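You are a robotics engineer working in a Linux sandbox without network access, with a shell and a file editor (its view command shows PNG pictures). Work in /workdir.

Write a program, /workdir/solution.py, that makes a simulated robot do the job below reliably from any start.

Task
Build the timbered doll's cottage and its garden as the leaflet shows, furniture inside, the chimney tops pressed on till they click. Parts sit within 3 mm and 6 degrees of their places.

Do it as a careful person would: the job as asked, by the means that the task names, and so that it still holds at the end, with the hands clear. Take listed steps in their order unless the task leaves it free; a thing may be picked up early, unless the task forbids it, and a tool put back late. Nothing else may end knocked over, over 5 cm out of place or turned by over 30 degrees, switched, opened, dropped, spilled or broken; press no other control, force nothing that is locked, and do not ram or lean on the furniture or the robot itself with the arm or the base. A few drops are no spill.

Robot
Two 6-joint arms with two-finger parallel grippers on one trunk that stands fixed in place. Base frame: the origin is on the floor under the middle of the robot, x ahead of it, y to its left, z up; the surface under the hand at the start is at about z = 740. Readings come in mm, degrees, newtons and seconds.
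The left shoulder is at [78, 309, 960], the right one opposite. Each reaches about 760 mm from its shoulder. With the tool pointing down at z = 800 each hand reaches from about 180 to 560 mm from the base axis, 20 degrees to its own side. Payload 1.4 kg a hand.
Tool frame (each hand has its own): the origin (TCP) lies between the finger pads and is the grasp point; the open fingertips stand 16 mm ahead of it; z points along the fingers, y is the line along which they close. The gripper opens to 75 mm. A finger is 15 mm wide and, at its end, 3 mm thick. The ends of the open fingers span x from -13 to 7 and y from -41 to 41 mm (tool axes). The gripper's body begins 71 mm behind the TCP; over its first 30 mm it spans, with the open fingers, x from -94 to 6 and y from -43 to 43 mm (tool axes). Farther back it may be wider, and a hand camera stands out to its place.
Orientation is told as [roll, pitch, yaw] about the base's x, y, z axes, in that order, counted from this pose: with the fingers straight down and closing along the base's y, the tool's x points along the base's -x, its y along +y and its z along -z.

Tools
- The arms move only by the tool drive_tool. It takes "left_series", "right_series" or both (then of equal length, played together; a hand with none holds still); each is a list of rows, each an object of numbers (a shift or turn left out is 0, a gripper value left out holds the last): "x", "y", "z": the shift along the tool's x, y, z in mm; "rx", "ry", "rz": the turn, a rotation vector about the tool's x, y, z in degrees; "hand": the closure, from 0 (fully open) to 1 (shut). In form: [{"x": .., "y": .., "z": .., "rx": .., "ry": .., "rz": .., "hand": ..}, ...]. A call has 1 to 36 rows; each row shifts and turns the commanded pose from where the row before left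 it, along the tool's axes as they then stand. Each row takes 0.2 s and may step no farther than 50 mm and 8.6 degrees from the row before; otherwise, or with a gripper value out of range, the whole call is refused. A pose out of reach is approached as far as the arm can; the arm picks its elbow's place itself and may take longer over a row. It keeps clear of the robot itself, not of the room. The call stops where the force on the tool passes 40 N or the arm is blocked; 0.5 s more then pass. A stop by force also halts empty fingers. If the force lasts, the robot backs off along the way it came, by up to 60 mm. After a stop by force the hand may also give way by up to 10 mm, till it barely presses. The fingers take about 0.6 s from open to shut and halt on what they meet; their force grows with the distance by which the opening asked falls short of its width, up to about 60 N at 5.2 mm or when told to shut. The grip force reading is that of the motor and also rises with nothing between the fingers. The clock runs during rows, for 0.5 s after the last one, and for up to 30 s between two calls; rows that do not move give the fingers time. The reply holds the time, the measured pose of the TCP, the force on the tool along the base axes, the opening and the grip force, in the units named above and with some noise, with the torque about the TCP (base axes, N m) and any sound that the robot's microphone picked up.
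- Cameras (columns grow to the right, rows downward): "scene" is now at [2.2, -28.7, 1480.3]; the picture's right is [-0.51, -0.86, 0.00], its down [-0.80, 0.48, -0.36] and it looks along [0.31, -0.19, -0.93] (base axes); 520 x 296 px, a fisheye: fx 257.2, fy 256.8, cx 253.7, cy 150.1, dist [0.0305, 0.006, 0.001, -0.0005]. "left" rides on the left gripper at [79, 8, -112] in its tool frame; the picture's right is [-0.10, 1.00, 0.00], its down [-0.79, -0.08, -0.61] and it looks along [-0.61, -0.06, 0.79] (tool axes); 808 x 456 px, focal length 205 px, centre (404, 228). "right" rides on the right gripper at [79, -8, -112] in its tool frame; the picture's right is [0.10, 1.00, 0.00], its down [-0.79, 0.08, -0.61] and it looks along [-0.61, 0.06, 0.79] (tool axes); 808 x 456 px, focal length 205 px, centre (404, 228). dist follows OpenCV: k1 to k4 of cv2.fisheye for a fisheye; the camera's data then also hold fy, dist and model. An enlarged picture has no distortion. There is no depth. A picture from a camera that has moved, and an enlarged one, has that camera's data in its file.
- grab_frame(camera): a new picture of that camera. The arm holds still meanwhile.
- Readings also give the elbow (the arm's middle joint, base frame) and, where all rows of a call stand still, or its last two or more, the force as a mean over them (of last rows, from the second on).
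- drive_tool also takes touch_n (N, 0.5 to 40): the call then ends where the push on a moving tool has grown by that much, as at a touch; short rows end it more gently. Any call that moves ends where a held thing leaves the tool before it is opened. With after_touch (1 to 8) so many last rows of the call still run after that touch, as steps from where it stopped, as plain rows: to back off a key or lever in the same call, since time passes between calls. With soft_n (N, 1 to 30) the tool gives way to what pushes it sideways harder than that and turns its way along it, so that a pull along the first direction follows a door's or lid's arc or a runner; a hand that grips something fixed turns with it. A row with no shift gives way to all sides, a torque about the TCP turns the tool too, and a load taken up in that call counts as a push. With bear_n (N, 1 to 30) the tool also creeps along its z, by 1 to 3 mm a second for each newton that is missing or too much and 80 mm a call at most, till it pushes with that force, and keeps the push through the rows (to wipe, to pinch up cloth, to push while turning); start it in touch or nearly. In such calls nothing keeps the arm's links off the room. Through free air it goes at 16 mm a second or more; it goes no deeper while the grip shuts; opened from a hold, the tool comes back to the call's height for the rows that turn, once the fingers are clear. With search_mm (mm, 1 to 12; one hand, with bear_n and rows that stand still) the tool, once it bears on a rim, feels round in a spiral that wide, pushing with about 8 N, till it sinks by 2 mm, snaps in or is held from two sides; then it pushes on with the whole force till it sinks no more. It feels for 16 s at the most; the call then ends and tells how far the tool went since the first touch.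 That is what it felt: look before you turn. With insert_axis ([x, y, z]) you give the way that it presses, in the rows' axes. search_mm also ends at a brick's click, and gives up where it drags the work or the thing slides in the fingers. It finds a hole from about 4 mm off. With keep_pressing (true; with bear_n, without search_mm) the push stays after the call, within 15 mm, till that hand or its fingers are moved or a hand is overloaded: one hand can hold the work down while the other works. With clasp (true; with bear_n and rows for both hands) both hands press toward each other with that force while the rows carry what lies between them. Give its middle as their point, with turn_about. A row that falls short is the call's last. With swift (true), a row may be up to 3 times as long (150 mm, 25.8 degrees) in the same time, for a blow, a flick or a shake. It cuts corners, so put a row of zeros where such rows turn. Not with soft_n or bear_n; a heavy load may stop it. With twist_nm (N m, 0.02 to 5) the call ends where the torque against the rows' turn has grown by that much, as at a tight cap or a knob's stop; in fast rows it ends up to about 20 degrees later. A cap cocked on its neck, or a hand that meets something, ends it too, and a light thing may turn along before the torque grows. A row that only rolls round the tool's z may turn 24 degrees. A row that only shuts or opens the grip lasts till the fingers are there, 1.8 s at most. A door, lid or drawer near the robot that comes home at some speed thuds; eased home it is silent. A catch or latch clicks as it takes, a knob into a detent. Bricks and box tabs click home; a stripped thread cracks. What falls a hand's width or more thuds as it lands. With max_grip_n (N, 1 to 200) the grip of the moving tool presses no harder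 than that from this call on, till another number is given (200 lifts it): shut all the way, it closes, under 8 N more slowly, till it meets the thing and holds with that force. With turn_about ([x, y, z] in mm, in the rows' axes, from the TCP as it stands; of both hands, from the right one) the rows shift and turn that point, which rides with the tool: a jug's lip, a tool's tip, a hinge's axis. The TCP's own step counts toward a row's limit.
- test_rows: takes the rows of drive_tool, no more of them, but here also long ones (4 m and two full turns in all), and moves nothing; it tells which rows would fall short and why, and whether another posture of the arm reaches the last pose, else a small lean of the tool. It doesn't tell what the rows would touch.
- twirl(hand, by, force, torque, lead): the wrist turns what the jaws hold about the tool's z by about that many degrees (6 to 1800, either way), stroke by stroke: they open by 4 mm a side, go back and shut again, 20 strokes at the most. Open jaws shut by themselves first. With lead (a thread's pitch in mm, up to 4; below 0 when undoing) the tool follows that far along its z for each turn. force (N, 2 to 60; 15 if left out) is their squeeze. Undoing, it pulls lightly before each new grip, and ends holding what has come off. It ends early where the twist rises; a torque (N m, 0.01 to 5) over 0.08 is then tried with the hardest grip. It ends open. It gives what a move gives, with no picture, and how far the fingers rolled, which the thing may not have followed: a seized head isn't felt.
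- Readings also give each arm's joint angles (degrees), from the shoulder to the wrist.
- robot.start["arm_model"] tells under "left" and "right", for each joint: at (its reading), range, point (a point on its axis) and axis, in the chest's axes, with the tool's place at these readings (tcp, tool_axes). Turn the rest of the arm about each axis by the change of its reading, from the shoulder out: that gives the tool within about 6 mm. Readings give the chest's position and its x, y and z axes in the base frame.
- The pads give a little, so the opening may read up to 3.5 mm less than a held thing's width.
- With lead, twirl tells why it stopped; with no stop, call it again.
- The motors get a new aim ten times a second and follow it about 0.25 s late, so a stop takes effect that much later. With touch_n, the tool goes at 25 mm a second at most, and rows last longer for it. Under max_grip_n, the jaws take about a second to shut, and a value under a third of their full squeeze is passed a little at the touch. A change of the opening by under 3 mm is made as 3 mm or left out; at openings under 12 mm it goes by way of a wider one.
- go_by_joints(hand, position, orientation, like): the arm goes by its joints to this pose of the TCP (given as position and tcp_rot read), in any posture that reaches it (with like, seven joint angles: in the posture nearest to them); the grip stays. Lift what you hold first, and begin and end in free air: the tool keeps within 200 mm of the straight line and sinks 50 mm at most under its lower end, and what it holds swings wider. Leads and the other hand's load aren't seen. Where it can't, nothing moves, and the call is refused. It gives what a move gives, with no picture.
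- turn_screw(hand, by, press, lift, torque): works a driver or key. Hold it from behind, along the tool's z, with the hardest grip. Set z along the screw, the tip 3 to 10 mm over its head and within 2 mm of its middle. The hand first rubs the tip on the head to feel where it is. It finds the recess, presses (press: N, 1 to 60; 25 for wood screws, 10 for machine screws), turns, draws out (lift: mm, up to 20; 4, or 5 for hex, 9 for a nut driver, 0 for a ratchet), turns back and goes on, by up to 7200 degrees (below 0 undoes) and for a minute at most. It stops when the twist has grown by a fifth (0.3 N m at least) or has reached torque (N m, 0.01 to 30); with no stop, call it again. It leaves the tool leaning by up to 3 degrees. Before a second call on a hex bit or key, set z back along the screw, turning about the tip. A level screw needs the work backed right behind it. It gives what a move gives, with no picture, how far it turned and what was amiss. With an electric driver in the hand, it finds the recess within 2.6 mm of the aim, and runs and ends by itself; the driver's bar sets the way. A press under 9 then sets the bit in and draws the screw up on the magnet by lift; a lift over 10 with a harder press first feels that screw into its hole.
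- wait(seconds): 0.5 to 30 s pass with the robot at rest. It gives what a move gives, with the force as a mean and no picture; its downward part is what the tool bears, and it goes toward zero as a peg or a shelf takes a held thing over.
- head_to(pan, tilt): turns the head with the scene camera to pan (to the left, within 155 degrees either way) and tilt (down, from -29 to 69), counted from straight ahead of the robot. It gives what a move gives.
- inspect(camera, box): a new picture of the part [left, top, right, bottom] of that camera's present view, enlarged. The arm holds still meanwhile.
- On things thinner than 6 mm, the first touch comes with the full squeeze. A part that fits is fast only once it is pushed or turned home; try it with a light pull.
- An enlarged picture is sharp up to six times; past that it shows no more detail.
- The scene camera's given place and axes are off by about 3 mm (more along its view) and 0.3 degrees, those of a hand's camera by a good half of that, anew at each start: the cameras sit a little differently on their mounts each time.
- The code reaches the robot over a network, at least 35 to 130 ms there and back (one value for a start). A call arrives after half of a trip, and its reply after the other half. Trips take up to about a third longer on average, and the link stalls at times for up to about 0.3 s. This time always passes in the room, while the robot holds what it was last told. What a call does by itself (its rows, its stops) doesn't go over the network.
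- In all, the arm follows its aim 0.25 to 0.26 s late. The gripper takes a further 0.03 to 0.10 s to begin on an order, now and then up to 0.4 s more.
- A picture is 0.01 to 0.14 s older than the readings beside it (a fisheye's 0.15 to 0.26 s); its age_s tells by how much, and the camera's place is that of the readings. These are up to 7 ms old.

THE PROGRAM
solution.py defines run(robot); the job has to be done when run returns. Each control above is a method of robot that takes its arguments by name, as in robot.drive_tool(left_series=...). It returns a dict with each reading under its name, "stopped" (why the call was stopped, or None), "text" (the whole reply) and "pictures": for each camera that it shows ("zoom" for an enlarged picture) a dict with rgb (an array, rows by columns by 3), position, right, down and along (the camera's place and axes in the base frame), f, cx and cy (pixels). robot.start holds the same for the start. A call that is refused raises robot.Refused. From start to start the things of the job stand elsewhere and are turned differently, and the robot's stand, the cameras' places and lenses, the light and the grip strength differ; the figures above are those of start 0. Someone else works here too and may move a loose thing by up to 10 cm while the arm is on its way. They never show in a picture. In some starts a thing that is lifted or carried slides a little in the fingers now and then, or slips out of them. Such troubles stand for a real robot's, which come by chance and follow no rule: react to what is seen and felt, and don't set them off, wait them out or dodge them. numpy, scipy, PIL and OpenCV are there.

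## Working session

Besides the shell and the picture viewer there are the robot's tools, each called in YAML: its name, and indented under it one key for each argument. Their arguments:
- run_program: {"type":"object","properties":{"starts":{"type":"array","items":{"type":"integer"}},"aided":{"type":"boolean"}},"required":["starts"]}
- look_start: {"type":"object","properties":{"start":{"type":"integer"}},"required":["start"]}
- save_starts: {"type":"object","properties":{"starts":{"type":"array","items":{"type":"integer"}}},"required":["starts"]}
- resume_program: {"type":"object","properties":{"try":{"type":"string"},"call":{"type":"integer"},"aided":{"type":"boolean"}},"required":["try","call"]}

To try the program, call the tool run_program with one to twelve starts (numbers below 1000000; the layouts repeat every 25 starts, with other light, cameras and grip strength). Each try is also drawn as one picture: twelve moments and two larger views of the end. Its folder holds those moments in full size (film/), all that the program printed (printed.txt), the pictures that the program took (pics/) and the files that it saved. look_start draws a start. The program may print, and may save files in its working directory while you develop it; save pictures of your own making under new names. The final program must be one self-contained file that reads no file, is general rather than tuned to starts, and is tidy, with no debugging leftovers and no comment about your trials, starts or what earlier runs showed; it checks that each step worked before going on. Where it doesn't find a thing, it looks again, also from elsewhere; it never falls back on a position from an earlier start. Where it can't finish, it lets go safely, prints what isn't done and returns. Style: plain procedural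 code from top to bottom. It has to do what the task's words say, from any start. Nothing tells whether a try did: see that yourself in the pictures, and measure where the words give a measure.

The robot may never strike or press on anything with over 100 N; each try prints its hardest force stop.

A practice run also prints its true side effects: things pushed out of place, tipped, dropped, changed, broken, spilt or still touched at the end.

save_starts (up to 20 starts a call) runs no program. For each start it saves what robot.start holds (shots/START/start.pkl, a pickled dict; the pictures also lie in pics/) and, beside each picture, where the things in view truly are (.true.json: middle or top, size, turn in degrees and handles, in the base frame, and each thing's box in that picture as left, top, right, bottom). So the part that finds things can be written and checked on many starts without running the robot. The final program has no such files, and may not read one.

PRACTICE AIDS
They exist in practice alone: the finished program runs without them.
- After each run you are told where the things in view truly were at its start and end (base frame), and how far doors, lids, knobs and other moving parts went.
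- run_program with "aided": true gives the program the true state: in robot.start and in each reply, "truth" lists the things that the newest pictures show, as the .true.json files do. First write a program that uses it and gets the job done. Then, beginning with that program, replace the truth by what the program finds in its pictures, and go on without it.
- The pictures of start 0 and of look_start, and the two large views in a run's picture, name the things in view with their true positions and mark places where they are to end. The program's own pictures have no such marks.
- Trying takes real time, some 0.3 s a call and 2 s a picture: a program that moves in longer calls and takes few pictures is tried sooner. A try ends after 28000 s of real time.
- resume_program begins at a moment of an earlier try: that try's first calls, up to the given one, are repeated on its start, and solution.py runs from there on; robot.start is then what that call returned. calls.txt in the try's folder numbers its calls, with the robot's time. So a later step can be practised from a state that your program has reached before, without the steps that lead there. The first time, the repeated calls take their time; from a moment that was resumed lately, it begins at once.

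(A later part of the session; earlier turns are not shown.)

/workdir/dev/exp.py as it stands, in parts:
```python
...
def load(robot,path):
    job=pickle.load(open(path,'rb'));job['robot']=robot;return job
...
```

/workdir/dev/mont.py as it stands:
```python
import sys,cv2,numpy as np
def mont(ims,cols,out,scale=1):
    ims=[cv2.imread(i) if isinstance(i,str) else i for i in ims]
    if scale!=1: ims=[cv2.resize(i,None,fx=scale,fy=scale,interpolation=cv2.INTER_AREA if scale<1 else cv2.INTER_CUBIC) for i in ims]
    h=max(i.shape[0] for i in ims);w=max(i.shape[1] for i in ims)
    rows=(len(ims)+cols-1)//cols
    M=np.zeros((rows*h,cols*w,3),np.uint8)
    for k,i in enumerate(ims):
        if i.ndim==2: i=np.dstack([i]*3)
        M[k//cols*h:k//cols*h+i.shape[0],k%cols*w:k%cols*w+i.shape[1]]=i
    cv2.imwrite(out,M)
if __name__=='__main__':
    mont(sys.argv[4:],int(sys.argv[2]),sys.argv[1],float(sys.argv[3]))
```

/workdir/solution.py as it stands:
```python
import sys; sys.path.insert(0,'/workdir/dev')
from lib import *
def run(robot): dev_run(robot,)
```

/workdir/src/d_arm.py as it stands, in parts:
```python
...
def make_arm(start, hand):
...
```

```bash
cd /workdir; cat dev/debug.py dev/world.py dev/f7.py dev/case.py dev/build.py; ls dev runs; nproc; free -g
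```

```text
# executed inside lib's namespace
STATE={'calls':0,'job':None,'log':None,'t0':time.time(),'pics':True}
class Counting:
    def __init__(s,r): s.r=r;s.start=r.start;s.Refused=r.Refused
    def __getattr__(s,n):
        f=getattr(s.r,n)
        def g(*a,**k):
            STATE['calls']+=1;return f(*a,**k)
        return g
def DEBUG(*a):
    if STATE['log'] is None: print(*a);return
    print('%4d'%STATE['calls'],*a,file=STATE['log'],flush=True)
def DEBUG_call(job,hand,n):
    r=job['reply'];a=job['arms'][hand]
    extra=[l for l in r['text'].split('\n') if not l.startswith(('clock','left_','right_','chest','head','left joints','right joints'))]
    if extra or r['stopped']: DEBUG('   REPLY',hand,r['stopped'],extra)
    if STATE['log']: print(STATE['calls'],r['clock'],hand,n,tool_of(a)[:3,3],'q',a['q'],'lag',twist_between(chain(a,a['q'])[0],a['aim'])[:3],'F',a['force'],'w',a['width'],file=STATE['moves'],flush=True)
def _shapes():
    d={'K'+k:v['shape'] for k,v in KINDS.items()}
    for nm,L in (('F',[f for f,_ in FIXED]),('FM',FINGER_MASKS),('FS',FINGER_SHAPES),('L',LINK_MASKS),('P',[PALM_MASK])):
        d.update({nm+str(i):f for i,f in enumerate(L)})
    return d
_make_view=make_view
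def make_view(picture,T): return dict(_make_view(picture,T),call=STATE['calls'])
def DEBUG_view(views,bodies,part,tag):
    if not STATE['pics'] or STATE['log'] is None: return
    views=views if isinstance(views,list) else [views];names={id(f):n for n,f in _shapes().items()}
    os.makedirs('dbg',exist_ok=True)
    pickle.dump({'views':[{k:v for k,v in w.items() if k not in('image','evidence','level')} for w in views],'bodies':[(names[id(f)],T) for f,T in bodies],'kind':part['kind'],'T':part['T'],'tag':tag,'first':STATE.get('first',0)},
       open('dbg/%04d_%s_%s.pkl'%(STATE['calls'],part['kind'].replace(' ',''),tag),'wb'))
def picture_files(run):
    calls=[int(l.split()[0]) for l in open(run+'/calls.txt') if 'inspect' in l or 'grab_frame' in l]
    fs=sorted((f for f in glob.glob(run+'/pics/*.png') if not os.path.basename(f).startswith('000')),key=lambda f:int(os.path.basename(f).split('_')[0]))
    return dict(zip(calls[::-1],fs[::-1]))
def load_case(path):
    c=pickle.load(open(path,'rb'));S=_shapes();run=os.path.dirname(os.path.dirname(os.path.abspath(path)))
    c['bodies']=[(S[n],T) for n,T in c['bodies']]
    for v in c['views']:
        v['image']=cv2.GaussianBlur(cv2.imread(picture_files(run)[v['call']])[...,::-1].astype(np.float32),(0,0),.7)
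    return c
def case_picture(c,T=None,scale=1,full=False):
    B=c['bodies']+[(KINDS[c['kind']]['shape'],c['T'] if T is None else T)]
    return [overlay(v,B,None if full else [len(B)-1],scale=scale) for v in c['views']]
def DEBUG_save(job,tag):
    if STATE['log'] is None: return
    DEBUG('SAVED',tag,'clock %.0f real %.0f cpu %.0f'%(job['reply']['clock'],time.time()-STATE['t0'],time.process_time()))
    pickle.dump({k:v for k,v in job.items() if k not in('robot','ground','overview')},open('job%d.pkl'%STATE['calls'],'wb'))
    if STATE.get('stop')==tag: raise SystemExit
def DEBUG_leg(job,part,L):
    tl=lambda T:np.degrees(np.arccos(-T[2,2]))
    if L is None: DEBUG(part['kind'],'NO LEG');return
    n=L.get('then',L)
    DEBUG(part['kind'],L['to'],('%s w%.1f tilt %.0f lean %.0f total %.1f at %s then %s'%(L['hand'],L['width'],tl(L['tool']),L['lean'],L['total'],part['T'][:3,3].round(),n['to']) if L['to']=='take' else ''),
      ('tilt %.0f lean %.0f cost %.1f sunk %s'%(tl(n['tool']),n['lean'],n['cost'],n.get('sunk')) if n['to']!='hand' else ''))
    if L['to']!='take': DEBUG_save(job,'held')
def dev_run(robot,resume=None,stop=None,body=None):
    STATE.update(log=open('log.txt','w'),moves=open('moves.txt','w'),stop=stop,t0=time.time());robot=Counting(robot)
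    try:
        if resume and robot.start['clock']>1:
            cands=[]
            for run,call in resume:
                f=glob.glob('/workdir/runs/%s*/job%d.pkl'%(run,call))[0];job=pickle.load(open(f,'rb'));cands.append((abs(job['reply']['clock']-robot.start['clock']),f,call,job))
            _,f,call,job=min(cands,key=lambda c:c[0])
            for part in job['parts']: part.setdefault('tried',[])
            STATE['calls']=call;job['robot']=robot;DEBUG('resumed',f)
        else:
            job=new_job(robot);get_bearings(job)
        (body or build)(job)
    except SystemExit: pass
    DEBUG('END cpu %.0f real %.0f'%(time.process_time(),time.time()-STATE['t0']))
from lib import *
import json
OFF=pickle.load(open('/workdir/dev/OFF.pkl','rb'))
NAMES={'stair flight':'stair','brick fireplace':'fireplace','loft floor':'loft','attic cot':'cot','slate roof':'roof','chimney stack':'chimney'}
def truth(s):
    th={}
    for f in glob.glob(f'/workdir/shots/{s}/pics/*.true.json'):
        for t in json.load(open(f))['things']: th[t['name']]=t
    return th
def fake_job(s):
    st=pickle.load(open(f'/workdir/shots/{s}/start.pkl','rb'));K=OFF[s]
    job={'arms':{h:make_arm(st,h) for h in HANDS},'dice':np.random.default_rng(0),'parts':[]}
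    for a in job['arms'].values(): a['kit']=pose(-K)
    hold=list(HOLDERS);th=truth(s)
    for k,goal,depth in STEPS:
        p={'kind':k,'goal':goal,'depth':depth,'T':None,'hand':None,'done':False}
        for h in hold:
            if h[0]==k: p['T']=flat_pose(h[1],h[2]);hold.remove(h);break
        for n,kk in NAMES.items():
            if kk==k and n in th:
                t=th[n];c=np.array(t['centre'])-K;p['T']=flat_pose(c[0],c[1],0 if t['foot_top_z'][0]>745 or t['tilt'] else -9,t['yaw']+(90 if k!='fireplace' else 90))
        job['parts'].append(p)
    return job
from world import *
def tilt(T): return np.degrees(np.arccos(-T[2,2]))
for s in map(int,sys.argv[1:]):
    job=fake_job(s);print('start',s,OFF[s]);dice=np.random.default_rng(s)
    for p in job['parts']:
        if p['T'] is None:
            K=KINDS[p['kind']];g=ground_of(job);rest=rests_of(K)[0] if p['kind'] in('pot','tree') else np.eye(4)
            while True:
                T=flat_pose(dice.uniform(-270,50),dice.uniform(-440,440),0,dice.uniform(0,360))@rest
                pts=apply(T,K['skin']);h=cv2.dilate(g,np.ones((25,25))).ravel()[cells_of(pts)]
                if h.max()<1: p['T']=dropped(K,T[None],g)[0];break
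    for p in job['parts']:
        t=time.time();L=next_leg(job,p);t=time.time()-t
        if L is None: print('  %-10s NONE'%p['kind'],p['T'][:3,3],'%.1fs'%t)
        else:
            n=L['then'];print('  %-10s %5s w%4.1f tilt %2.0f lean %3.0f -> %-5s'%(p['kind'],L['hand'],L['width'],tilt(L['tool']),L['lean'],n['to']),('tilt %2.0f lean %3.0f'%(tilt(n['tool']),n['lean']) if n['to']!='hand' else ' '*16),'total %.1f (%.1f %.1f) %.1fs'%(L['total'],L['cost'],L['expected'],t),p['T'][:2,3].round())
        p['T']=p['goal']
from lib import *
# case.py run pattern [scale cols full]
fs=sorted(f for pat in sys.argv[2].split(',') for f in glob.glob('/workdir/runs/%s/dbg/*%s*.pkl'%(sys.argv[1],pat)));ims=[]
for f in fs:
    c=load_case(f)
    for im in case_picture(c,full=len(sys.argv)>5):
        cv2.putText(im,os.path.basename(f)[:-4],(5,20),0,.7,(0,0,255),2);ims.append(im)
mont(ims,int(sys.argv[4]) if len(sys.argv)>4 else 2,'/workdir/v/a.png',float(sys.argv[3]) if len(sys.argv)>3 else 1)
import glob,re,ast
text=''.join(open(f).read().rstrip('\n')+'\n'+('' if i else '') for i,f in enumerate(sorted(glob.glob('/workdir/src/[a-y]_*.py'))))
lines=[l for l in text.split('\n') if not re.match(r'\s*DEBUG\w*\(',l)]
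text='\n'.join(lines)
text=re.sub(r'\n+(# -{70,}\n# [A-Z])',r'\n\n\n\1',text)
assert 'DEBUG' not in text
ast.parse(text)
open('/workdir/solution.py','w').write(text)
print(len(text.split('\n')),'lines')
dev:
D.pkl
OFF.pkl
P.pkl
Pf.pkl
V5d.pkl
__pycache__
batch.py
build.py
case.py
debug.py
exp.py
explore.py
f1.py
f2.py
f3.py
f4.py
f5.py
f6.py
f7.py
fitmodel.py
go.sh
kin.py
lib.py
looks.py
mini.py
mont.py
plot.py
pmodel.py
show.py
t.py
t2.py
world.py
x1.py

runs:
002_start1
003_start1
004_start1
005_start1
006_start0
006_start2
006_start8
007_start5
008_start5
009_start5
010_start5
011_start5
012_start0
012_start10
012_start3
012_start5
013_start5
014_start5
015_start5
016_start5
017_start5
018_start5
019_start5
020_start5
021_start1
021_start11
021_start13
021_start16
021_start2
021_start8
022_start5
023_start5
024_start5
025_start5
026_start5
027_start5
028_start5
029_start5
030_start5
031_start5
032_start5
033_start0
033_start1
033_start13
033_start5
2
               total        used        free      shared  buff/cache   available
Mem:               3           0           3           0           0           3
Swap:              0           0           0
```

```bash
cd /workdir; tail -40 runs/033_start5/log.txt; ls runs/033_start5 runs/033_start5/film; tail -5 runs/033_start13/log.txt; python3 - <<'E'
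import json,glob,pickle,numpy as np
OFF=pickle.load(open('dev/OFF.pkl','rb'))
for s in range(20):
    th={}
    for f in glob.glob(f'/workdir/shots/{s}/pics/*.true.json'):
        for t in json.load(open(f))['things']: th[t['name']]=t
    print(s,OFF[s][:2].round(),'; '.join('%s %s y%d t%d'%(n.split()[-1][:5],(np.array(t['centre'])-OFF[s]).round().astype(int).tolist(),t['yaw'],t['tilt']) for n,t in th.items() if any(k in n for k in('stair','firep','loft','cot','roof','chimney','tree','butt'))))
E
```

```text
 517    held 0.66 ['0.79', '0.82'] [0.31 0.03 0.01] [ 0.04 -0.06  0.04] sd [0.15 0.15 0.19]
 517    bearer 0.53 [ 0.55 -0.25 -0.05] [ 0.01  0.02 -0.15]
 517    aligned 0.70 1.53
 518    lowered to 6 errors 0.76 -0.18 [-1.6 -0.7  2.7]
 520    held 0.74 ['0.80', '0.81'] [0.1  0.05 0.98] [ 0.07  0.05 -0.05] sd [0.15 0.14 0.19]
 520    bearer 0.57 [ 0.52 -0.52 -0.37] [ 0.07  0.02 -0.15]
 520    entered 0.38 1.15
 525    placed 0.72 off 1.10 angle 0.14 [ 0.26 -0.41  0.7 ]
 526 SAVED roof clock 1024 real 740 cpu 161
 526 chimney take right w22.0 tilt 20 lean 0 total 1.0 at [-174. -336.   -0.] then goal tilt 20 lean 0 cost 0.3 sunk 8.6
 530    last look 0.85 [-0.26  0.12 -0.21] [ 0.33  0.72 -0.05]
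 532    close_on [0.33 1.99 0.51] [0.06 0.3  0.45]
 533    close_on [1.34 0.53 0.79] [-0.23 -0.48  0.35]
 534    close_on [-0.46  0.69 -0.5 ] [ 0.17 -0.14  0.1 ]
 535    grip 21.1 22 51.8
 536 chimney goal  tilt 20 lean 0 cost 0.3 sunk 8.6
 536 SAVED held clock 1045 real 750 cpu 163
 543    held 0.65 ['0.81', '0.00'] [ 0.21  0.22 -0.39] [ 0.05 -0.14  0.1 ] sd [0.4  0.16 0.19]
 543    bearer 0.69 [ 0.4  -0.42  0.81] [-0.18 -0.11 -0.18]
 544    hover 1.51 1.70
 545    hover 0.61 -0.54
 546    hover 0.61 -0.90
 548    held 0.82 ['0.95', '0.00'] [0.05 0.18 0.53] [-0.03 -0.32 -0.02] sd [0.38 0.15 0.22]
 548    bearer 0.58 [ 0.2  -0.76  0.71] [-0.4   0.04 -0.11]
 548    aligned 0.80 -0.39
 549    lowered to 8 errors 0.84 -1.42 [0.6 0.2 4.1]
 551    held 0.71 ['1.00', '0.00'] [0.13 0.57 0.28] [ 0.16 -0.35 -0.06] sd [0.44 0.18 0.28]
 551    bearer 0.65 [ 0.08 -1.05  0.3 ] [-0.08 -0.05 -0.34]
 551    entered 1.07 -0.43
 552    lowered to 8.6 errors 1.36 -0.08 [-0.2  0.8  4.6]
 553    pushed 8 errors 0.52 -1.44 [1.5 0.5 9.7] 0
 554    pushed 13 errors 0.61 -2.92 [ 0.1  0.5 13.1] 0
 555    pushed 18 errors 0.94 -4.17 [-0.6  1.3 18.2] 0
 556    pushed 23 errors 3.16 -6.59 [-1.7 -0.1 23. ] 0
 557    pushed 28 errors 4.78 -11.33 [ 0.7  0.  26. ] 0
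 558    pushed 33 errors 5.15 -12.95 [-0.4 -0.4 30. ] 0
 563    placed 0.76 off 1.94 angle 0.66 [-0.4   0.94  0.75]
 564 SAVED chimney clock 1081 real 784 cpu 166
 564 pot NO LEG
 566 END cpu 167 real 788
runs/033_start5:
calls.txt
dbg
film
film.png
job113.pkl
job123.pkl
job158.pkl
job166.pkl
job186.pkl
job197.pkl
job219.pkl
job230.pkl
job253.pkl
job263.pkl
job288.pkl
job297.pkl
job321.pkl
job332.pkl
job353.pkl
job374.pkl
job405.pkl
job413.pkl
job438.pkl
job447.pkl
job46.pkl
job469.pkl
job477.pkl
job496.pkl
job505.pkl
job526.pkl
job536.pkl
job564.pkl
job71.pkl
job80.pkl
log.txt
moves.txt
pics
printed.txt
solution.py

runs/033_start5/film:
00_0s.png
01_33s.png
02_73s.png
03_119s.png
04_177s.png
05_249s.png
06_387s.png
07_549s.png
08_714s.png
09_839s.png
10_981s.png
11_1094s.png
 402    lowered to 58 errors 0.19 -0.19 [ 2.2 -0.9  7.3]
 407    placed 0.81 off 0.48 angle 0.28 [-0.29 -0.32  0.21]
 408 SAVED window clock 776 real 570 cpu 115
 408 loft NO LEG
 410 END cpu 117 real 575
0 [594. -80.] firep [-80, 384, 23] y-99 t0; fligh [-190, 406, 15] y161 t0; floor [-202, 235, 14] y-90 t0; cot [-263, -331, 6] y-20 t20; roof [6, -250, 39] y-90 t0; stack [-204, -359, 15] y139 t0
1 [544.  70.] firep [-4, 371, 23] y38 t0; fligh [-125, 367, 24] y165 t0; floor [-202, 235, 14] y-90 t0; cot [-252, -371, 8] y88 t0; roof [-6, -386, 34] y-147 t5; stack [-173, -154, 15] y-34 t0
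2 [594. -80.] firep [60, 326, 23] y-174 t0; fligh [-123, 323, 24] y-121 t0; floor [-202, 235, 14] y-90 t0; cot [-220, -156, 8] y163 t0; roof [-155, -362, 34] y-10 t5; stack [-245, -202, 15] y-93 t0
3 [494.  70.] firep [19, 387, 23] y107 t0; fligh [-240, 13, 24] y125 t0; floor [-202, 235, 14] y-90 t0; cot [-151, -132, 8] y98 t0; roof [1, -369, 39] y53 t0; stack [-180, -218, 15] y72 t0
4 [494. -30.] firep [-48, 403, 14] y97 t0; fligh [14, 407, 21] y52 t16; floor [-190, 360, 14] y165 t0; cot [-99, -298, 8] y77 t0; roof [22, -335, 39] y2 t0; stack [-252, -93, 15] y49 t0
5 [444. -80.] firep [-19, 272, 23] y-99 t0; fligh [19, 356, 24] y-37 t0; floor [-211, 190, 14] y76 t0; cot [-57, -367, 8] y106 t0; roof [6, -250, 39] y-90 t0; stack [-173, -336, 15] y-54 t0
6 [494.  20.] firep [-129, 388, 23] y26 t0; fligh [38, 340, 24] y-116 t0; floor [-202, 235, 14] y-90 t0; cot [-258, -309, 7] y125 t27; roof [44, -316, 39] y0 t0; stack [-102, -377, 15] y107 t0
7 [594. -80.] firep [-231, 96, 23] y166 t0; fligh [-70, 378, 24] y66 t0; floor [-202, 235, 14] y-90 t0; cot [-88, -376, 8] y-65 t0; roof [27, -313, 34] y-87 t5; stack [-187, -360, 15] y31 t0
8 [444. -80.] firep [-105, 259, 23] y-87 t0; fligh [-135, 376, 24] y-117 t0; floor [-202, 235, 14] y-90 t0; cot [-233, -262, 8] y64 t0; roof [-16, -348, 34] y179 t5; stack [-230, -418, 6] y102 t73
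9 [544. -30.] firep [98, 240, -1] y-27 t90; fligh [66, 342, 24] y-31 t0; floor [-202, 235, 14] y-90 t0; cot [-154, -368, 8] y-32 t0; roof [43, -327, 34] y-100 t5; stack [-242, -253, 15] y-4 t0
10 [544. -80.] firep [-115, 350, 23] y-77 t0; fligh [21, 381, 24] y-166 t0; floor [-202, 235, 14] y-90 t0; cot [-237, -290, 8] y-152 t0; roof [6, -250, 39] y-90 t0; stack [-223, -159, 15] y41 t0
11 [494. -80.] firep [61, 373, 23] y23 t0; fligh [-173, 410, 20] y112 t14; floor [-202, 235, 14] y-90 t0; cot [-200, -400, 5] y68 t18; roof [6, -250, 39] y-90 t0; stack [-168, -321, 15] y-176 t0
12 [594.  20.] firep [-101, 320, 23] y177 t0; fligh [101, 286, 0] y-116 t90; floor [-202, 235, 14] y-90 t0; cot [-181, -263, 8] y-37 t0; roof [4, -359, 38] y163 t5; stack [-148, -403, 6] y-102 t0
13 [494. -30.] firep [-232, 125, 23] y0 t0; fligh [-108, 410, 20] y55 t14; floor [-220, 341, 14] y83 t0; cot [-155, -287, 8] y-169 t0; roof [-28, -368, 39] y101 t0; stack [-161, -183, 15] y-83 t0
14 [ 444. -130.] firep [31, 358, 23] y139 t0; fligh [-255, 115, 24] y-170 t0; floor [-178, 381, 14] y-178 t0; cot [-111, -312, 8] y-73 t0; roof [-10, -361, 39] y89 t0; stack [-212, -270, 15] y141 t0
15 [544. -30.] firep [-201, 370, 23] y82 t0; fligh [-44, 241, 24] y95 t0; floor [-202, 235, 14] y-90 t0; cot [-172, -335, 8] y-5 t0; roof [69, -304, 39] y-11 t6; stack [-171, -149, 15] y-139 t0
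16 [544.  20.] firep [-37, 365, 23] y-84 t0; fligh [-167, 351, 24] y-139 t0; floor [-202, 235, 14] y-90 t0; cot [-227, -255, 8] y-60 t0; roof [6, -250, 39] y-90 t0; stack [-138, -313, 15] y-96 t0
17 [544. -80.] firep [-183, 342, 23] y115 t0; fligh [-46, 407, 21] y-61 t19; floor [-202, 235, 14] y-90 t0; cot [-274, -210, 1] y-99 t90; roof [53, -334, 34] y-72 t5; stack [-211, -99, 15] y-19 t0
18 [ 544. -130.] firep [-181, 340, 23] y103 t0; fligh [-26, 384, 24] y150 t0; floor [-202, 235, 14] y-90 t0; cot [-144, -370, 8] y-45 t0; roof [40, -287, 39] y-5 t0; stack [-221, -382, 15] y96 t0
19 [544. -30.] firep [-207, 159, 23] y-149 t0; fligh [-118, 299, 24] y-132 t0; floor [-223, 346, 14] y89 t0; cot [-187, -269, 8] y-46 t0; roof [17, -351, 39] y-75 t0; stack [-131, -346, 15] y145 t0
```

View /workdir/runs/033_start5/film.png

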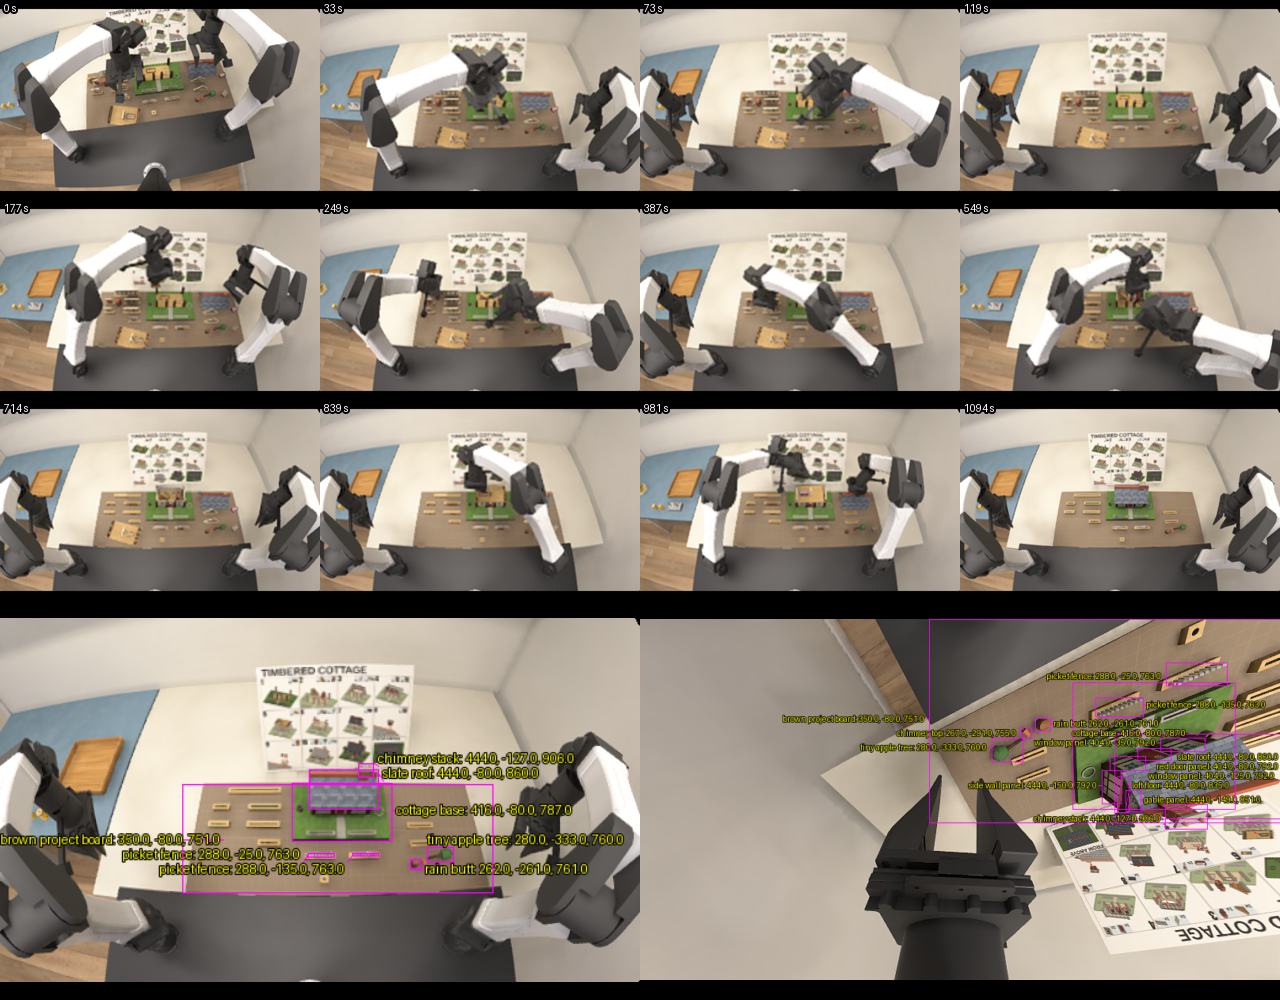

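```bash
cd /workdir; grep -h "found\|patch" runs/033_start5/log.txt | grep -v "q " | head -40; for s in 0 1 13; do echo $s; grep -h "   found" runs/033_start$s/log.txt; done; for s in 1 2 8 11 13 16; do ls runs/021_start$s | head -3; done
```

```text
  48    patch 1475 [ 23.86 356.66  -0.  ]
  49    found stair [ 19.38 355.32  -0.83] [-0. -0.  1.] 53
  49    patch 407 [-230.9   268.36    0.  ]
  52    patch 15910 [-212.61  191.74   -0.77]
  53    found loft [-211.53  190.16   -0.59] [-0.  0.  1.] 166
  53    patch 1246 [-11.43 277.32  -0.  ]
  54    found fireplace [-19.5  272.1   -0.89] [ 0.   -0.01  1.  ] -9
  57    patch 359 [-272.94   17.29   -9.  ]
  58    found pot [-268.76   23.68   -2.07] [ 0.15  0.99 -0.08] -17
  58    patch 273 [-99.78 -51.57  13.5 ]
  59    patch 254 [-99.74  60.66  13.5 ]
  62    patch 17633 [   0.15 -242.99    0.  ]
  63    found roof [   6.11 -250.23   -0.13] [ 0. -0.  1.] -0
  63    patch 1500 [-165.39 -267.46    0.  ]
  64    found tree [-167.89 -218.94    2.76] [-0.96  0.15  0.24] -52
  64    patch 478 [-187.09 -181.95    0.  ]
  65    found barrel [-182.32 -180.81    0.02] [ 0.01 -0.01  1.  ] 79
  65    patch 278 [-179.1  -211.55    0.  ]
  66    found pot [-184.75 -213.68    6.09] [-0.13  0.99  0.02] 116
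  68    patch 868 [ -55.58 -366.69   -0.  ]
  69    found cot [ -57.4  -366.74   -0.03] [-0.01 -0.01  1.  ] -164
  69    patch 843 [  12.79 -333.4    -0.  ]
  70    patch 806 [-177.02 -333.     -0.  ]
  71    found chimney [-173.66 -335.95   -0.02] [0. 0. 1.] -144
 362    patch 17353 [-184.77  222.95    0.  ]
 363    found loft [-181.71  232.95   -0.04] [-0. -0.  1.] 166
0
  50    found stair [-190.59  405.95   -9.01] [0. 0. 1.] -109
  51    found fireplace [-80.97 382.98   0.24] [ 0.   -0.02  1.  ] -9
  54    found loft [-202.42  235.32   -0.09] [-0.01  0.    1.  ] -180
  59    found barrel [-245.13   63.67    0.75] [-0. -0.  1.] -95
  60    found pot [-225.15  -12.65    6.34] [ 0.06 -1.    0.02] -76
  66    found roof [   6.46 -250.22   -0.11] [ 0. -0.  1.] -0
  67    found pot [-120.66 -273.26    5.99] [-0.26  0.97  0.  ] 6
  71    found cot [-260.43 -331.1    -2.42] [ 0.1  -0.31  0.94] 72
  72    found chimney [-204.57 -359.01   -0.01] [0. 0. 1.] -131
  86    found tree [-218.72 -256.65    3.12] [-0.96  0.28  0.07] -118
1
  48    found stair [-125.29  366.46   -0.01] [ 0. -0.  1.] -105
  49    found fireplace [ -4.26 370.09  -0.22] [ 0. -0.  1.] 127
  52    found loft [-202.42  235.27   -0.63] [0.01 0.   1.  ] -0
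  56    found pot [-269.74  -45.79   -2.99] [ 0.  1. -0.] 140
  62    found tree [-269.44 -150.96    4.47] [-0.95  0.19  0.26] -25
  63    found chimney [-173.81 -154.61   -0.53] [0.01 0.01 1.  ] -124
  64    found pot [-154.27 -267.91    6.04] [-0.15  0.99 -0.02] -111
  70    found roof [  -7.39 -384.01   -4.2 ] [-0.08  0.    1.  ] -57
  71    found cot [-252.6  -371.12    0.  ] [ 0. -0.  1.] 179
  72    found barrel [-173.5  -383.84    0.41] [-0.    0.01  1.  ] -27
 164    found door [-11.2  317.73  13.12] [ 0.06 -0.07  1.  ] -180
13
  49    found loft [-220.22  340.92   -0.09] [-0.  0.  1.] 173
  50    found stair [-107.94  404.2    -3.7 ] [-0.14  0.2   0.97] 147
  53    found fireplace [-232.62  125.2    -0.02] [-0.  0.  1.] 90
  58    found tree [-245.21 -158.57    3.03] [-0.96  0.17  0.23] 89
  65    found chimney [-161.19 -183.     -0.02] [ 0. -0.  1.] 7
  66    found cot [-155.18 -286.98   -0.02] [0. 0. 1.] -79
  67    found pot [-272.56 -290.54   -2.75] [-0.16  0.99 -0.  ] 85
  68    found pot [-109.31 -244.79    6.16] [-0.14  0.99 -0.03] 93
  73    found roof [ -28.31 -368.41    0.91] [-0. -0.  1.] -169
  74    found barrel [-233.56 -345.99    0.44] [ 0.   -0.01  1.  ] -135
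V.pkl
calls.txt
film
V.pkl
calls.txt
film
V.pkl
calls.txt
film
V.pkl
calls.txt
film
V.pkl
calls.txt
film
V.pkl
calls.txt
film
```

```bash
cd /workdir; cat > dev/t.py <<'E'
from lib import *
np.set_printoptions(precision=2,suppress=True,linewidth=200)
for s in (0,1,5,13,2,3):
    st=pickle.load(open(f'/workdir/shots/{s}/start.pkl','rb'))
    for h in HANDS:
        a=make_arm(st,h)
        print(s,h,np.diff(a['points'],axis=0).ravel(),a['tool'][:3,3]-a['points'][-1],'f',a['lens']['f'],a['lens']['centre'])
for r in ('033_start1','033_start0','033_start13','033_start5'):
    f=sorted(glob.glob(f'/workdir/runs/{r}/job*.pkl'),key=lambda f:int(f.split('job')[-1][:-4]))
    for ff in (f[0],f[-1]):
        j=pickle.load(open(ff,'rb'))
        for h,a in j['arms'].items():
            e=a['errors'];print(r,ff[-10:],h,'foot',e[:3],np.degrees(e[3:6]),'off',e[OFFSET],'sag',e[SAG],'bl',e[BACKLASH],'mount',e[24:27],np.degrees(e[27:]))
E
python3 dev/t.py; cat dev/looks.py; cat dev/batch.py; head -5 runs/033_start1/calls.txt | cut -c1-300
```

```text
0 left [ 20.     0.01  40.9    0.01   0.   264.02 244.97  -0.02  59.99  39.53   0.03 -74.01 -39.46  -0.04 -35.29] [ -44.02   -0.04 -131.04] f 205.0 [403.5 227.5]
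0 right [ 19.95   0.    40.9    0.04   0.05 264.03 244.99  -0.03  60.05  39.53  -0.   -74.05 -39.54  -0.06 -35.25] [ -43.98    0.08 -131.05] f 205.0 [403.5 227.5]
1 left [ 20.01  -0.03  40.9    0.01   0.03 264.04 244.96   0.02  59.98  39.51  -0.02 -74.01 -39.49   0.04 -35.31] [ -44.      0.01 -130.98] f 205.0 [403.5 227.5]
1 right [ 19.97   0.05  40.9    0.02   0.01 263.99 244.99  -0.    60.01  39.51  -0.11 -73.98 -39.48   0.02 -35.33] [ -44.02   -0.03 -131.  ] f 205.0 [403.5 227.5]
5 left [ 20.01  -0.06  40.9   -0.04   0.02 263.98 245.01   0.07  60.01  39.55  -0.05 -73.97 -39.57   0.04 -35.34] [ -43.99   -0.06 -130.98] f 205.0 [403.5 227.5]
5 right [ 20.04   0.04  40.9   -0.08   0.03 264.   245.01  -0.01  59.98  39.59  -0.03 -74.01 -39.61  -0.05 -35.29] [ -43.96    0.06 -131.02] f 205.0 [403.5 227.5]
13 left [ 19.99   0.02  40.9   -0.04  -0.02 264.04 245.05  -0.02  59.93  39.51  -0.01 -73.99 -39.53   0.05 -35.31] [ -43.92   -0.03 -130.96] f 205.0 [403.5 227.5]
13 right [ 19.98  -0.01  40.9    0.02   0.06 264.03 245.06   0.01  59.96  39.5   -0.04 -73.96 -39.6   -0.02 -35.34] [ -44.      0.05 -130.93] f 205.0 [403.5 227.5]
2 left [ 19.99   0.    40.9    0.03  -0.02 264.   244.94  -0.06  60.04  39.49   0.1  -74.04 -39.48  -0.01 -35.26] [ -44.     -0.02 -131.04] f 205.0 [403.5 227.5]
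2 right [ 19.97   0.02  40.9    0.04  -0.01 263.97 244.97  -0.02  60.01  39.55   0.04 -74.01 -39.49  -0.02 -35.29] [ -44.02    0.05 -130.96] f 205.0 [403.5 227.5]
3 left [ 19.99  -0.03  40.9   -0.03  -0.04 264.   245.     0.    60.03  39.51   0.09 -73.98 -39.47  -0.02 -35.33] [ -44.04    0.01 -130.99] f 205.0 [403.5 227.5]
3 right [ 19.94   0.04  40.9    0.03  -0.07 264.03 245.02   0.06  60.    39.45   0.   -74.02 -39.42   0.   -35.28] [ -43.98   -0.01 -131.04] f 205.0 [403.5 227.5]
033_start1 /job45.pkl left foot [28.74 -4.71 -5.5 ] [ 0.33 -0.71  0.17] off [-0.4  -0.21  1.22  5.25 -1.19 -4.92] sag [ 0.    0.01  0.04 -0.25  0.57 -0.  ] bl [ 0.14  0.04 -0.01 -0.02  0.09  0.02] mount [-0.11  0.19 -0.  ] [ 0.14  0.27 -0.1 ]
033_start1 /job45.pkl right foot [20.61 -4.45 -3.84] [-0.88 -0.78 -0.18] off [-0.28  0.51  0.09  3.84 -2.21 -0.75] sag [ 0.    0.02  0.04 -0.03  0.34  0.  ] bl [ 0.13  0.02 -0.03  0.    0.04  0.02] mount [ 0.57 -0.16  0.07] [-0.18 -0.01  0.08]
033_start1 job202.pkl left foot [26.85 -3.21 -1.38] [ 0.14 -1.01 -0.37] off [-0.81  0.69  0.91  3.97 -1.19 -4.88] sag [0.   0.02 0.14 0.23 1.32 0.  ] bl [0.16 0.09 0.07 0.03 0.02 0.  ] mount [0.27 0.35 0.4 ] [ 0.04  0.18 -0.19]
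033_start1 job202.pkl right foot [20.81 -4.1  -7.29] [-0.88 -0.76 -0.18] off [-0.31  0.13 -0.33  4.3  -2.21 -0.85] sag [0.   0.05 0.02 0.1  0.43 0.  ] bl [ 0.13  0.02 -0.02  0.02  0.04 -0.01] mount [ 0.83 -0.23 -0.44] [-0.24  0.01  0.12]
033_start0 /job46.pkl left foot [-11.6    0.25   2.26] [ 0.27 -0.3   0.03] off [ 0.41 -0.18  0.6  -2.41  1.99  0.43] sag [ 0.    0.04 -0.02  0.34  0.58  0.  ] bl [ 0.13  0.01 -0.01  0.01  0.02  0.03] mount [-1.28  0.05 -1.85] [ 0.1   0.08 -0.01]
033_start0 /job46.pkl right foot [-18.52   2.2    4.25] [-0.12 -0.24 -0.03] off [-0.07  0.52  0.1  -3.27 -0.53 -3.46] sag [ 0.   -0.02  0.01 -0.2   0.8  -0.  ] bl [ 0.13 -0.    0.01 -0.02  0.03  0.01] mount [ 0.49 -0.06 -0.16] [ 0.04  0.04 -0.  ]
033_start0 job235.pkl left foot [-11.14  -0.3    1.26] [-0.09 -0.94  0.02] off [ 0.35  0.48  0.3  -2.2   1.89  0.36] sag [ 0.    0.04  0.02  0.24  0.61 -0.  ] bl [ 0.15  0.03 -0.   -0.01  0.06  0.04] mount [-1.12 -0.1  -1.82] [ 0.09  0.06 -0.01]
033_start0 job235.pkl right foot [-16.87   3.73   1.83] [ 0.08 -0.44  0.14] off [-0.34 -0.12  0.04 -3.5  -0.42 -3.56] sag [0.   0.05 0.05 0.33 0.66 0.  ] bl [0.11 0.03 0.05 0.01 0.03 0.02] mount [ 0.63 -0.03 -0.75] [ 0.01 -0.01 -0.03]
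033_start13 /job46.pkl left foot [-9.29  3.01  2.74] [ 0.19  0.04 -0.03] off [ 0.57 -0.47  0.51 -1.91  2.61  2.63] sag [0.   0.02 0.01 0.06 0.6  0.  ] bl [ 0.12  0.02 -0.01 -0.01  0.05  0.05] mount [ 0.39  0.15 -0.01] [ 0.08  0.04 -0.1 ]
033_start13 /job46.pkl right foot [-11.12   7.37   1.56] [ 0.3  -0.27 -0.02] off [ 0.69  0.21  0.1  -3.01  2.18 -2.42] sag [0.   0.03 0.03 0.27 0.46 0.  ] bl [ 0.09 -0.   -0.02 -0.01  0.03  0.01] mount [ 0.53 -0.05 -0.1 ] [-0.06 -0.01  0.  ]
033_start13 job408.pkl left foot [-8.37  2.64  0.49] [ 0.17 -0.01  0.13] off [ 0.74 -0.66  0.21 -1.84  2.58  2.7 ] sag [0.   0.04 0.03 0.23 0.62 0.  ] bl [ 0.14  0.03  0.   -0.01  0.02  0.04] mount [ 0.92  0.1  -1.27] [ 0.06  0.   -0.04]
033_start13 job408.pkl right foot [-9.76  7.   -0.63] [ 0.34 -0.48  0.14] off [ 0.7   0.18  0.08 -2.72  2.12 -2.29] sag [ 0.    0.05 -0.    0.3   0.74  0.  ] bl [ 0.14  0.02 -0.01 -0.01  0.06  0.04] mount [ 0.89 -0.06 -0.93] [ 0.   -0.02 -0.01]
033_start5 /job46.pkl left foot [3.01 1.06 5.55] [ 0.39 -0.55  0.06] off [ 0.12  0.56  0.99 -0.39  1.68 -0.39] sag [ 0.   -0.02  0.03 -0.14  0.39  0.  ] bl [ 0.12  0.01 -0.   -0.01  0.06  0.01] mount [ 0.49  0.07 -0.01] [-0.03  0.   -0.02]
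033_start5 /job46.pkl right foot [16.    4.76 -5.92] [ 0.36 -0.43 -0.02] off [ 0.2   0.25 -0.25  3.15  1.09  0.3 ] sag [ 0.    0.    0.03  0.31  0.63 -0.  ] bl [ 0.11 -0.01 -0.02  0.   -0.    0.  ] mount [ 0.75 -0.13 -0.12] [-0.08 -0.04  0.06]
033_start5 job564.pkl left foot [ 4.64  0.17 -0.39] [ 0.26 -0.71 -0.14] off [-0.03  0.06  0.51  0.04  1.68 -0.33] sag [0.   0.04 0.01 0.3  0.6  0.  ] bl [ 0.15  0.04  0.01 -0.01  0.05  0.04] mount [ 1.05  0.06 -1.96] [-0.05  0.01  0.02]
033_start5 job564.pkl right foot [17.57  4.58 -7.29] [ 0.4  -0.52 -0.01] off [ 0.39 -0.08  0.17  3.16  1.11  0.45] sag [ 0.    0.05 -0.01  0.36  0.68 -0.  ] bl [ 0.16  0.04  0.   -0.    0.02  0.02] mount [ 1.16 -0.1  -1.12] [-0.09 -0.1   0.03]
from lib import *
import json,re
# looks.py RUN : refit the camera of every hand picture of a run -> RUN/looks.pkl
def run_looks(run,upto=9999):
    run='/workdir/runs/'+run;files=picture_files(run)
    jobs={int(os.path.basename(f)[3:-4]):f for f in glob.glob(run+'/job*.pkl')};first=pickle.load(open(jobs[min(jobs)],'rb'))
    moves={}
    for l in open(run+'/moves.txt'):
        w=l.split();moves[int(w[0])]=(w[2],np.array(re.search(r'q \[(.*?)\]',l).group(1).split(),float),float(w[-1]))
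    arms=first['arms'];out=[]
    for call in range(1,min(upto,max(files))+1):
        if call in moves: h,q,w=moves[call];note_joints(arms[h],q);arms[h]['width']=w
        if call not in files or call<7: continue
        P=json.load(open(files[call][:-3]+'json'));P['rgb']=cv2.imread(files[call])[...,::-1]
        if P['rgb'].shape[1]!=808: continue
        h=min(HANDS,key=lambda h:np.linalg.norm((chain(arms[h],arms[h]['q'])[0]@arms[h]['mount'])[:3,3]-P['position']));arm=arms[h]
        job=pickle.load(open(jobs[min([c for c in jobs if c>=call] or [max(jobs)])],'rb'));job['arms']={k:dict(a,held=None) for k,a in arms.items()}
        view=make_view(P,camera_model(arm,arm['q'],arm['errors'])[0]);bodies=scenery(job);set_gain(view,bodies)
        best=max((fit([view],bodies,range(len(FIXED)),view['T'],spread(6,1.5),True,(8,5,3,2),s) for s in (0,40)),key=lambda r:r[2])
        out.append(dict(call=call,hand=h,q=arm['q'].copy(),lean=arm['lean'].copy(),T=best[0],sure=best[1],found=best[2],f=P['f']))
        d=twist_between(view['T'],best[0]);print(call,h,'f %.0f found %.2f'%(P['f'],best[2]),d[:3],np.degrees(d[3:]),'sd',np.sqrt(np.diag(best[1]))[:3],arm['q'].round())
    pickle.dump((first['arms'],out),open(run+'/looks.pkl','wb'))
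if __name__=='__main__': run_looks(sys.argv[1],int(sys.argv[2]) if len(sys.argv)>2 else 9999)
from lib import *
def batch(arm,L,extra,show=False):
    a=dict(arm);e=arm['errors'].copy();doubt=ARM_DOUBT.copy();doubt[24:27]=.5
    for it in range(3):
        HH=[];rr=[];W=[]
        for o in L:
            a['lean']=o['lean'];C,H=camera_model(a,o['q'],e);T,P,A,load=true_chain(a,o['q'],o['lean'],e);J=H[:,6:12]
            cols=[H];sd=[doubt];dq=np.radians(o['q']-[0,40,75,60,90,0])
            if 'gain' in extra: cols.append(J*dq);sd.append([1.]*6)
            if 'sin' in extra: cols+= [J*np.sin(dq),J*np.cos(dq)];sd+=[[.5]*6]*2
            if 'len' in extra: cols.append(np.array([np.r_[unit(P[k+1]-P[k]),0,0,0] for k in (1,2,3)]).T);sd.append([2.]*3)
            if 'scale' in extra: cols.append(np.r_[C[:3,3]-[-30,0,10],0,0,0][:,None]/100);sd.append([1.])
            if 'tool' in extra: cols.append(H[:,24:30]);sd.append([8,8,8,.02,.02,.02])
            if 'sh' in extra: cols.append(np.array([np.r_[np.cross(A[1],Z),0,0,0],np.r_[A[1],0,0,0]]).T);sd.append([8,8])
            for k in range(6):
                if 'g%d'%k in extra: cols.append(J[:,k:k+1]*dq[k]);sd.append([4.])
                if 's%d'%k in extra: cols+=[J[:,k:k+1]*np.sin(dq[k]),J[:,k:k+1]*np.cos(dq[k])];sd.append([4.,4])
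            if 'lin' in extra: cols.append(np.vstack([np.kron(np.eye(3),(T[:3,3]-[-50,0,100])/100),np.zeros((3,9))]));sd.append([1.]*9)
            if 'bl' in extra: cols.append(J*np.tanh(load*3));sd.append([.3]*6)
            if 'geo' in extra:
                for k in (1,2,3,4):
                    u=unit(P[k+1]-P[k]);v=np.cross(A[k],u);w=np.cross(u,v);cols.append(np.array([np.r_[u,0,0,0],np.r_[w,0,0,0],np.r_[np.cross(u,C[:3,3]-P[k]),u]/57.3,np.r_[np.cross(v,C[:3,3]-P[k]),v]/57.3]).T);sd.append([1.5,1.5,.3,.3])
            HH.append(np.hstack(cols));rr.append(twist_between(C,o['T'])+H@e);W.append(np.linalg.inv(o['sure']+MODEL_NOISE))
        sd=np.concatenate(sd);w=np.ones(len(L))
        for k in range(5):
            N=np.diag(sd**-2.)+sum(ww*h.T@m@h for h,m,ww in zip(HH,W,w));x=np.linalg.solve(N,sum(ww*h.T@m@r for h,m,r,ww in zip(HH,W,rr,w)))
            res=[r-h@x for h,r in zip(HH,rr)];chi=np.array([r@m@r for r,m in zip(res,W)]);w=1/(1+chi/25)
        e=x[:30]
    ev=(25*np.log1p(chi/25)).sum()+((x/sd)**2).sum()+np.linalg.slogdet(N)[1]+2*np.log(sd).sum()
    print('  ',extra,'ev %.0f'%ev,'med chi %.1f max %.0f'%(np.median(chi),chi.max()),'off',x[6:12],'sag',x[12:18],'bl',x[18:24] if not extra else '',x[30:])
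    if show:
        for o,r,c in zip(L,res,chi): print('      ',o['call'],r[:3],np.degrees(r[3:]),'%.0f'%c,o['q'].round(),true_chain(a,o['q'],o['lean'],e)[3].round(1))
1 4.0 s drive_tool
2 9.4 s drive_tool
3 10.6 s head_to
4 10.7 s grab_frame
5 10.8 s inspect
```

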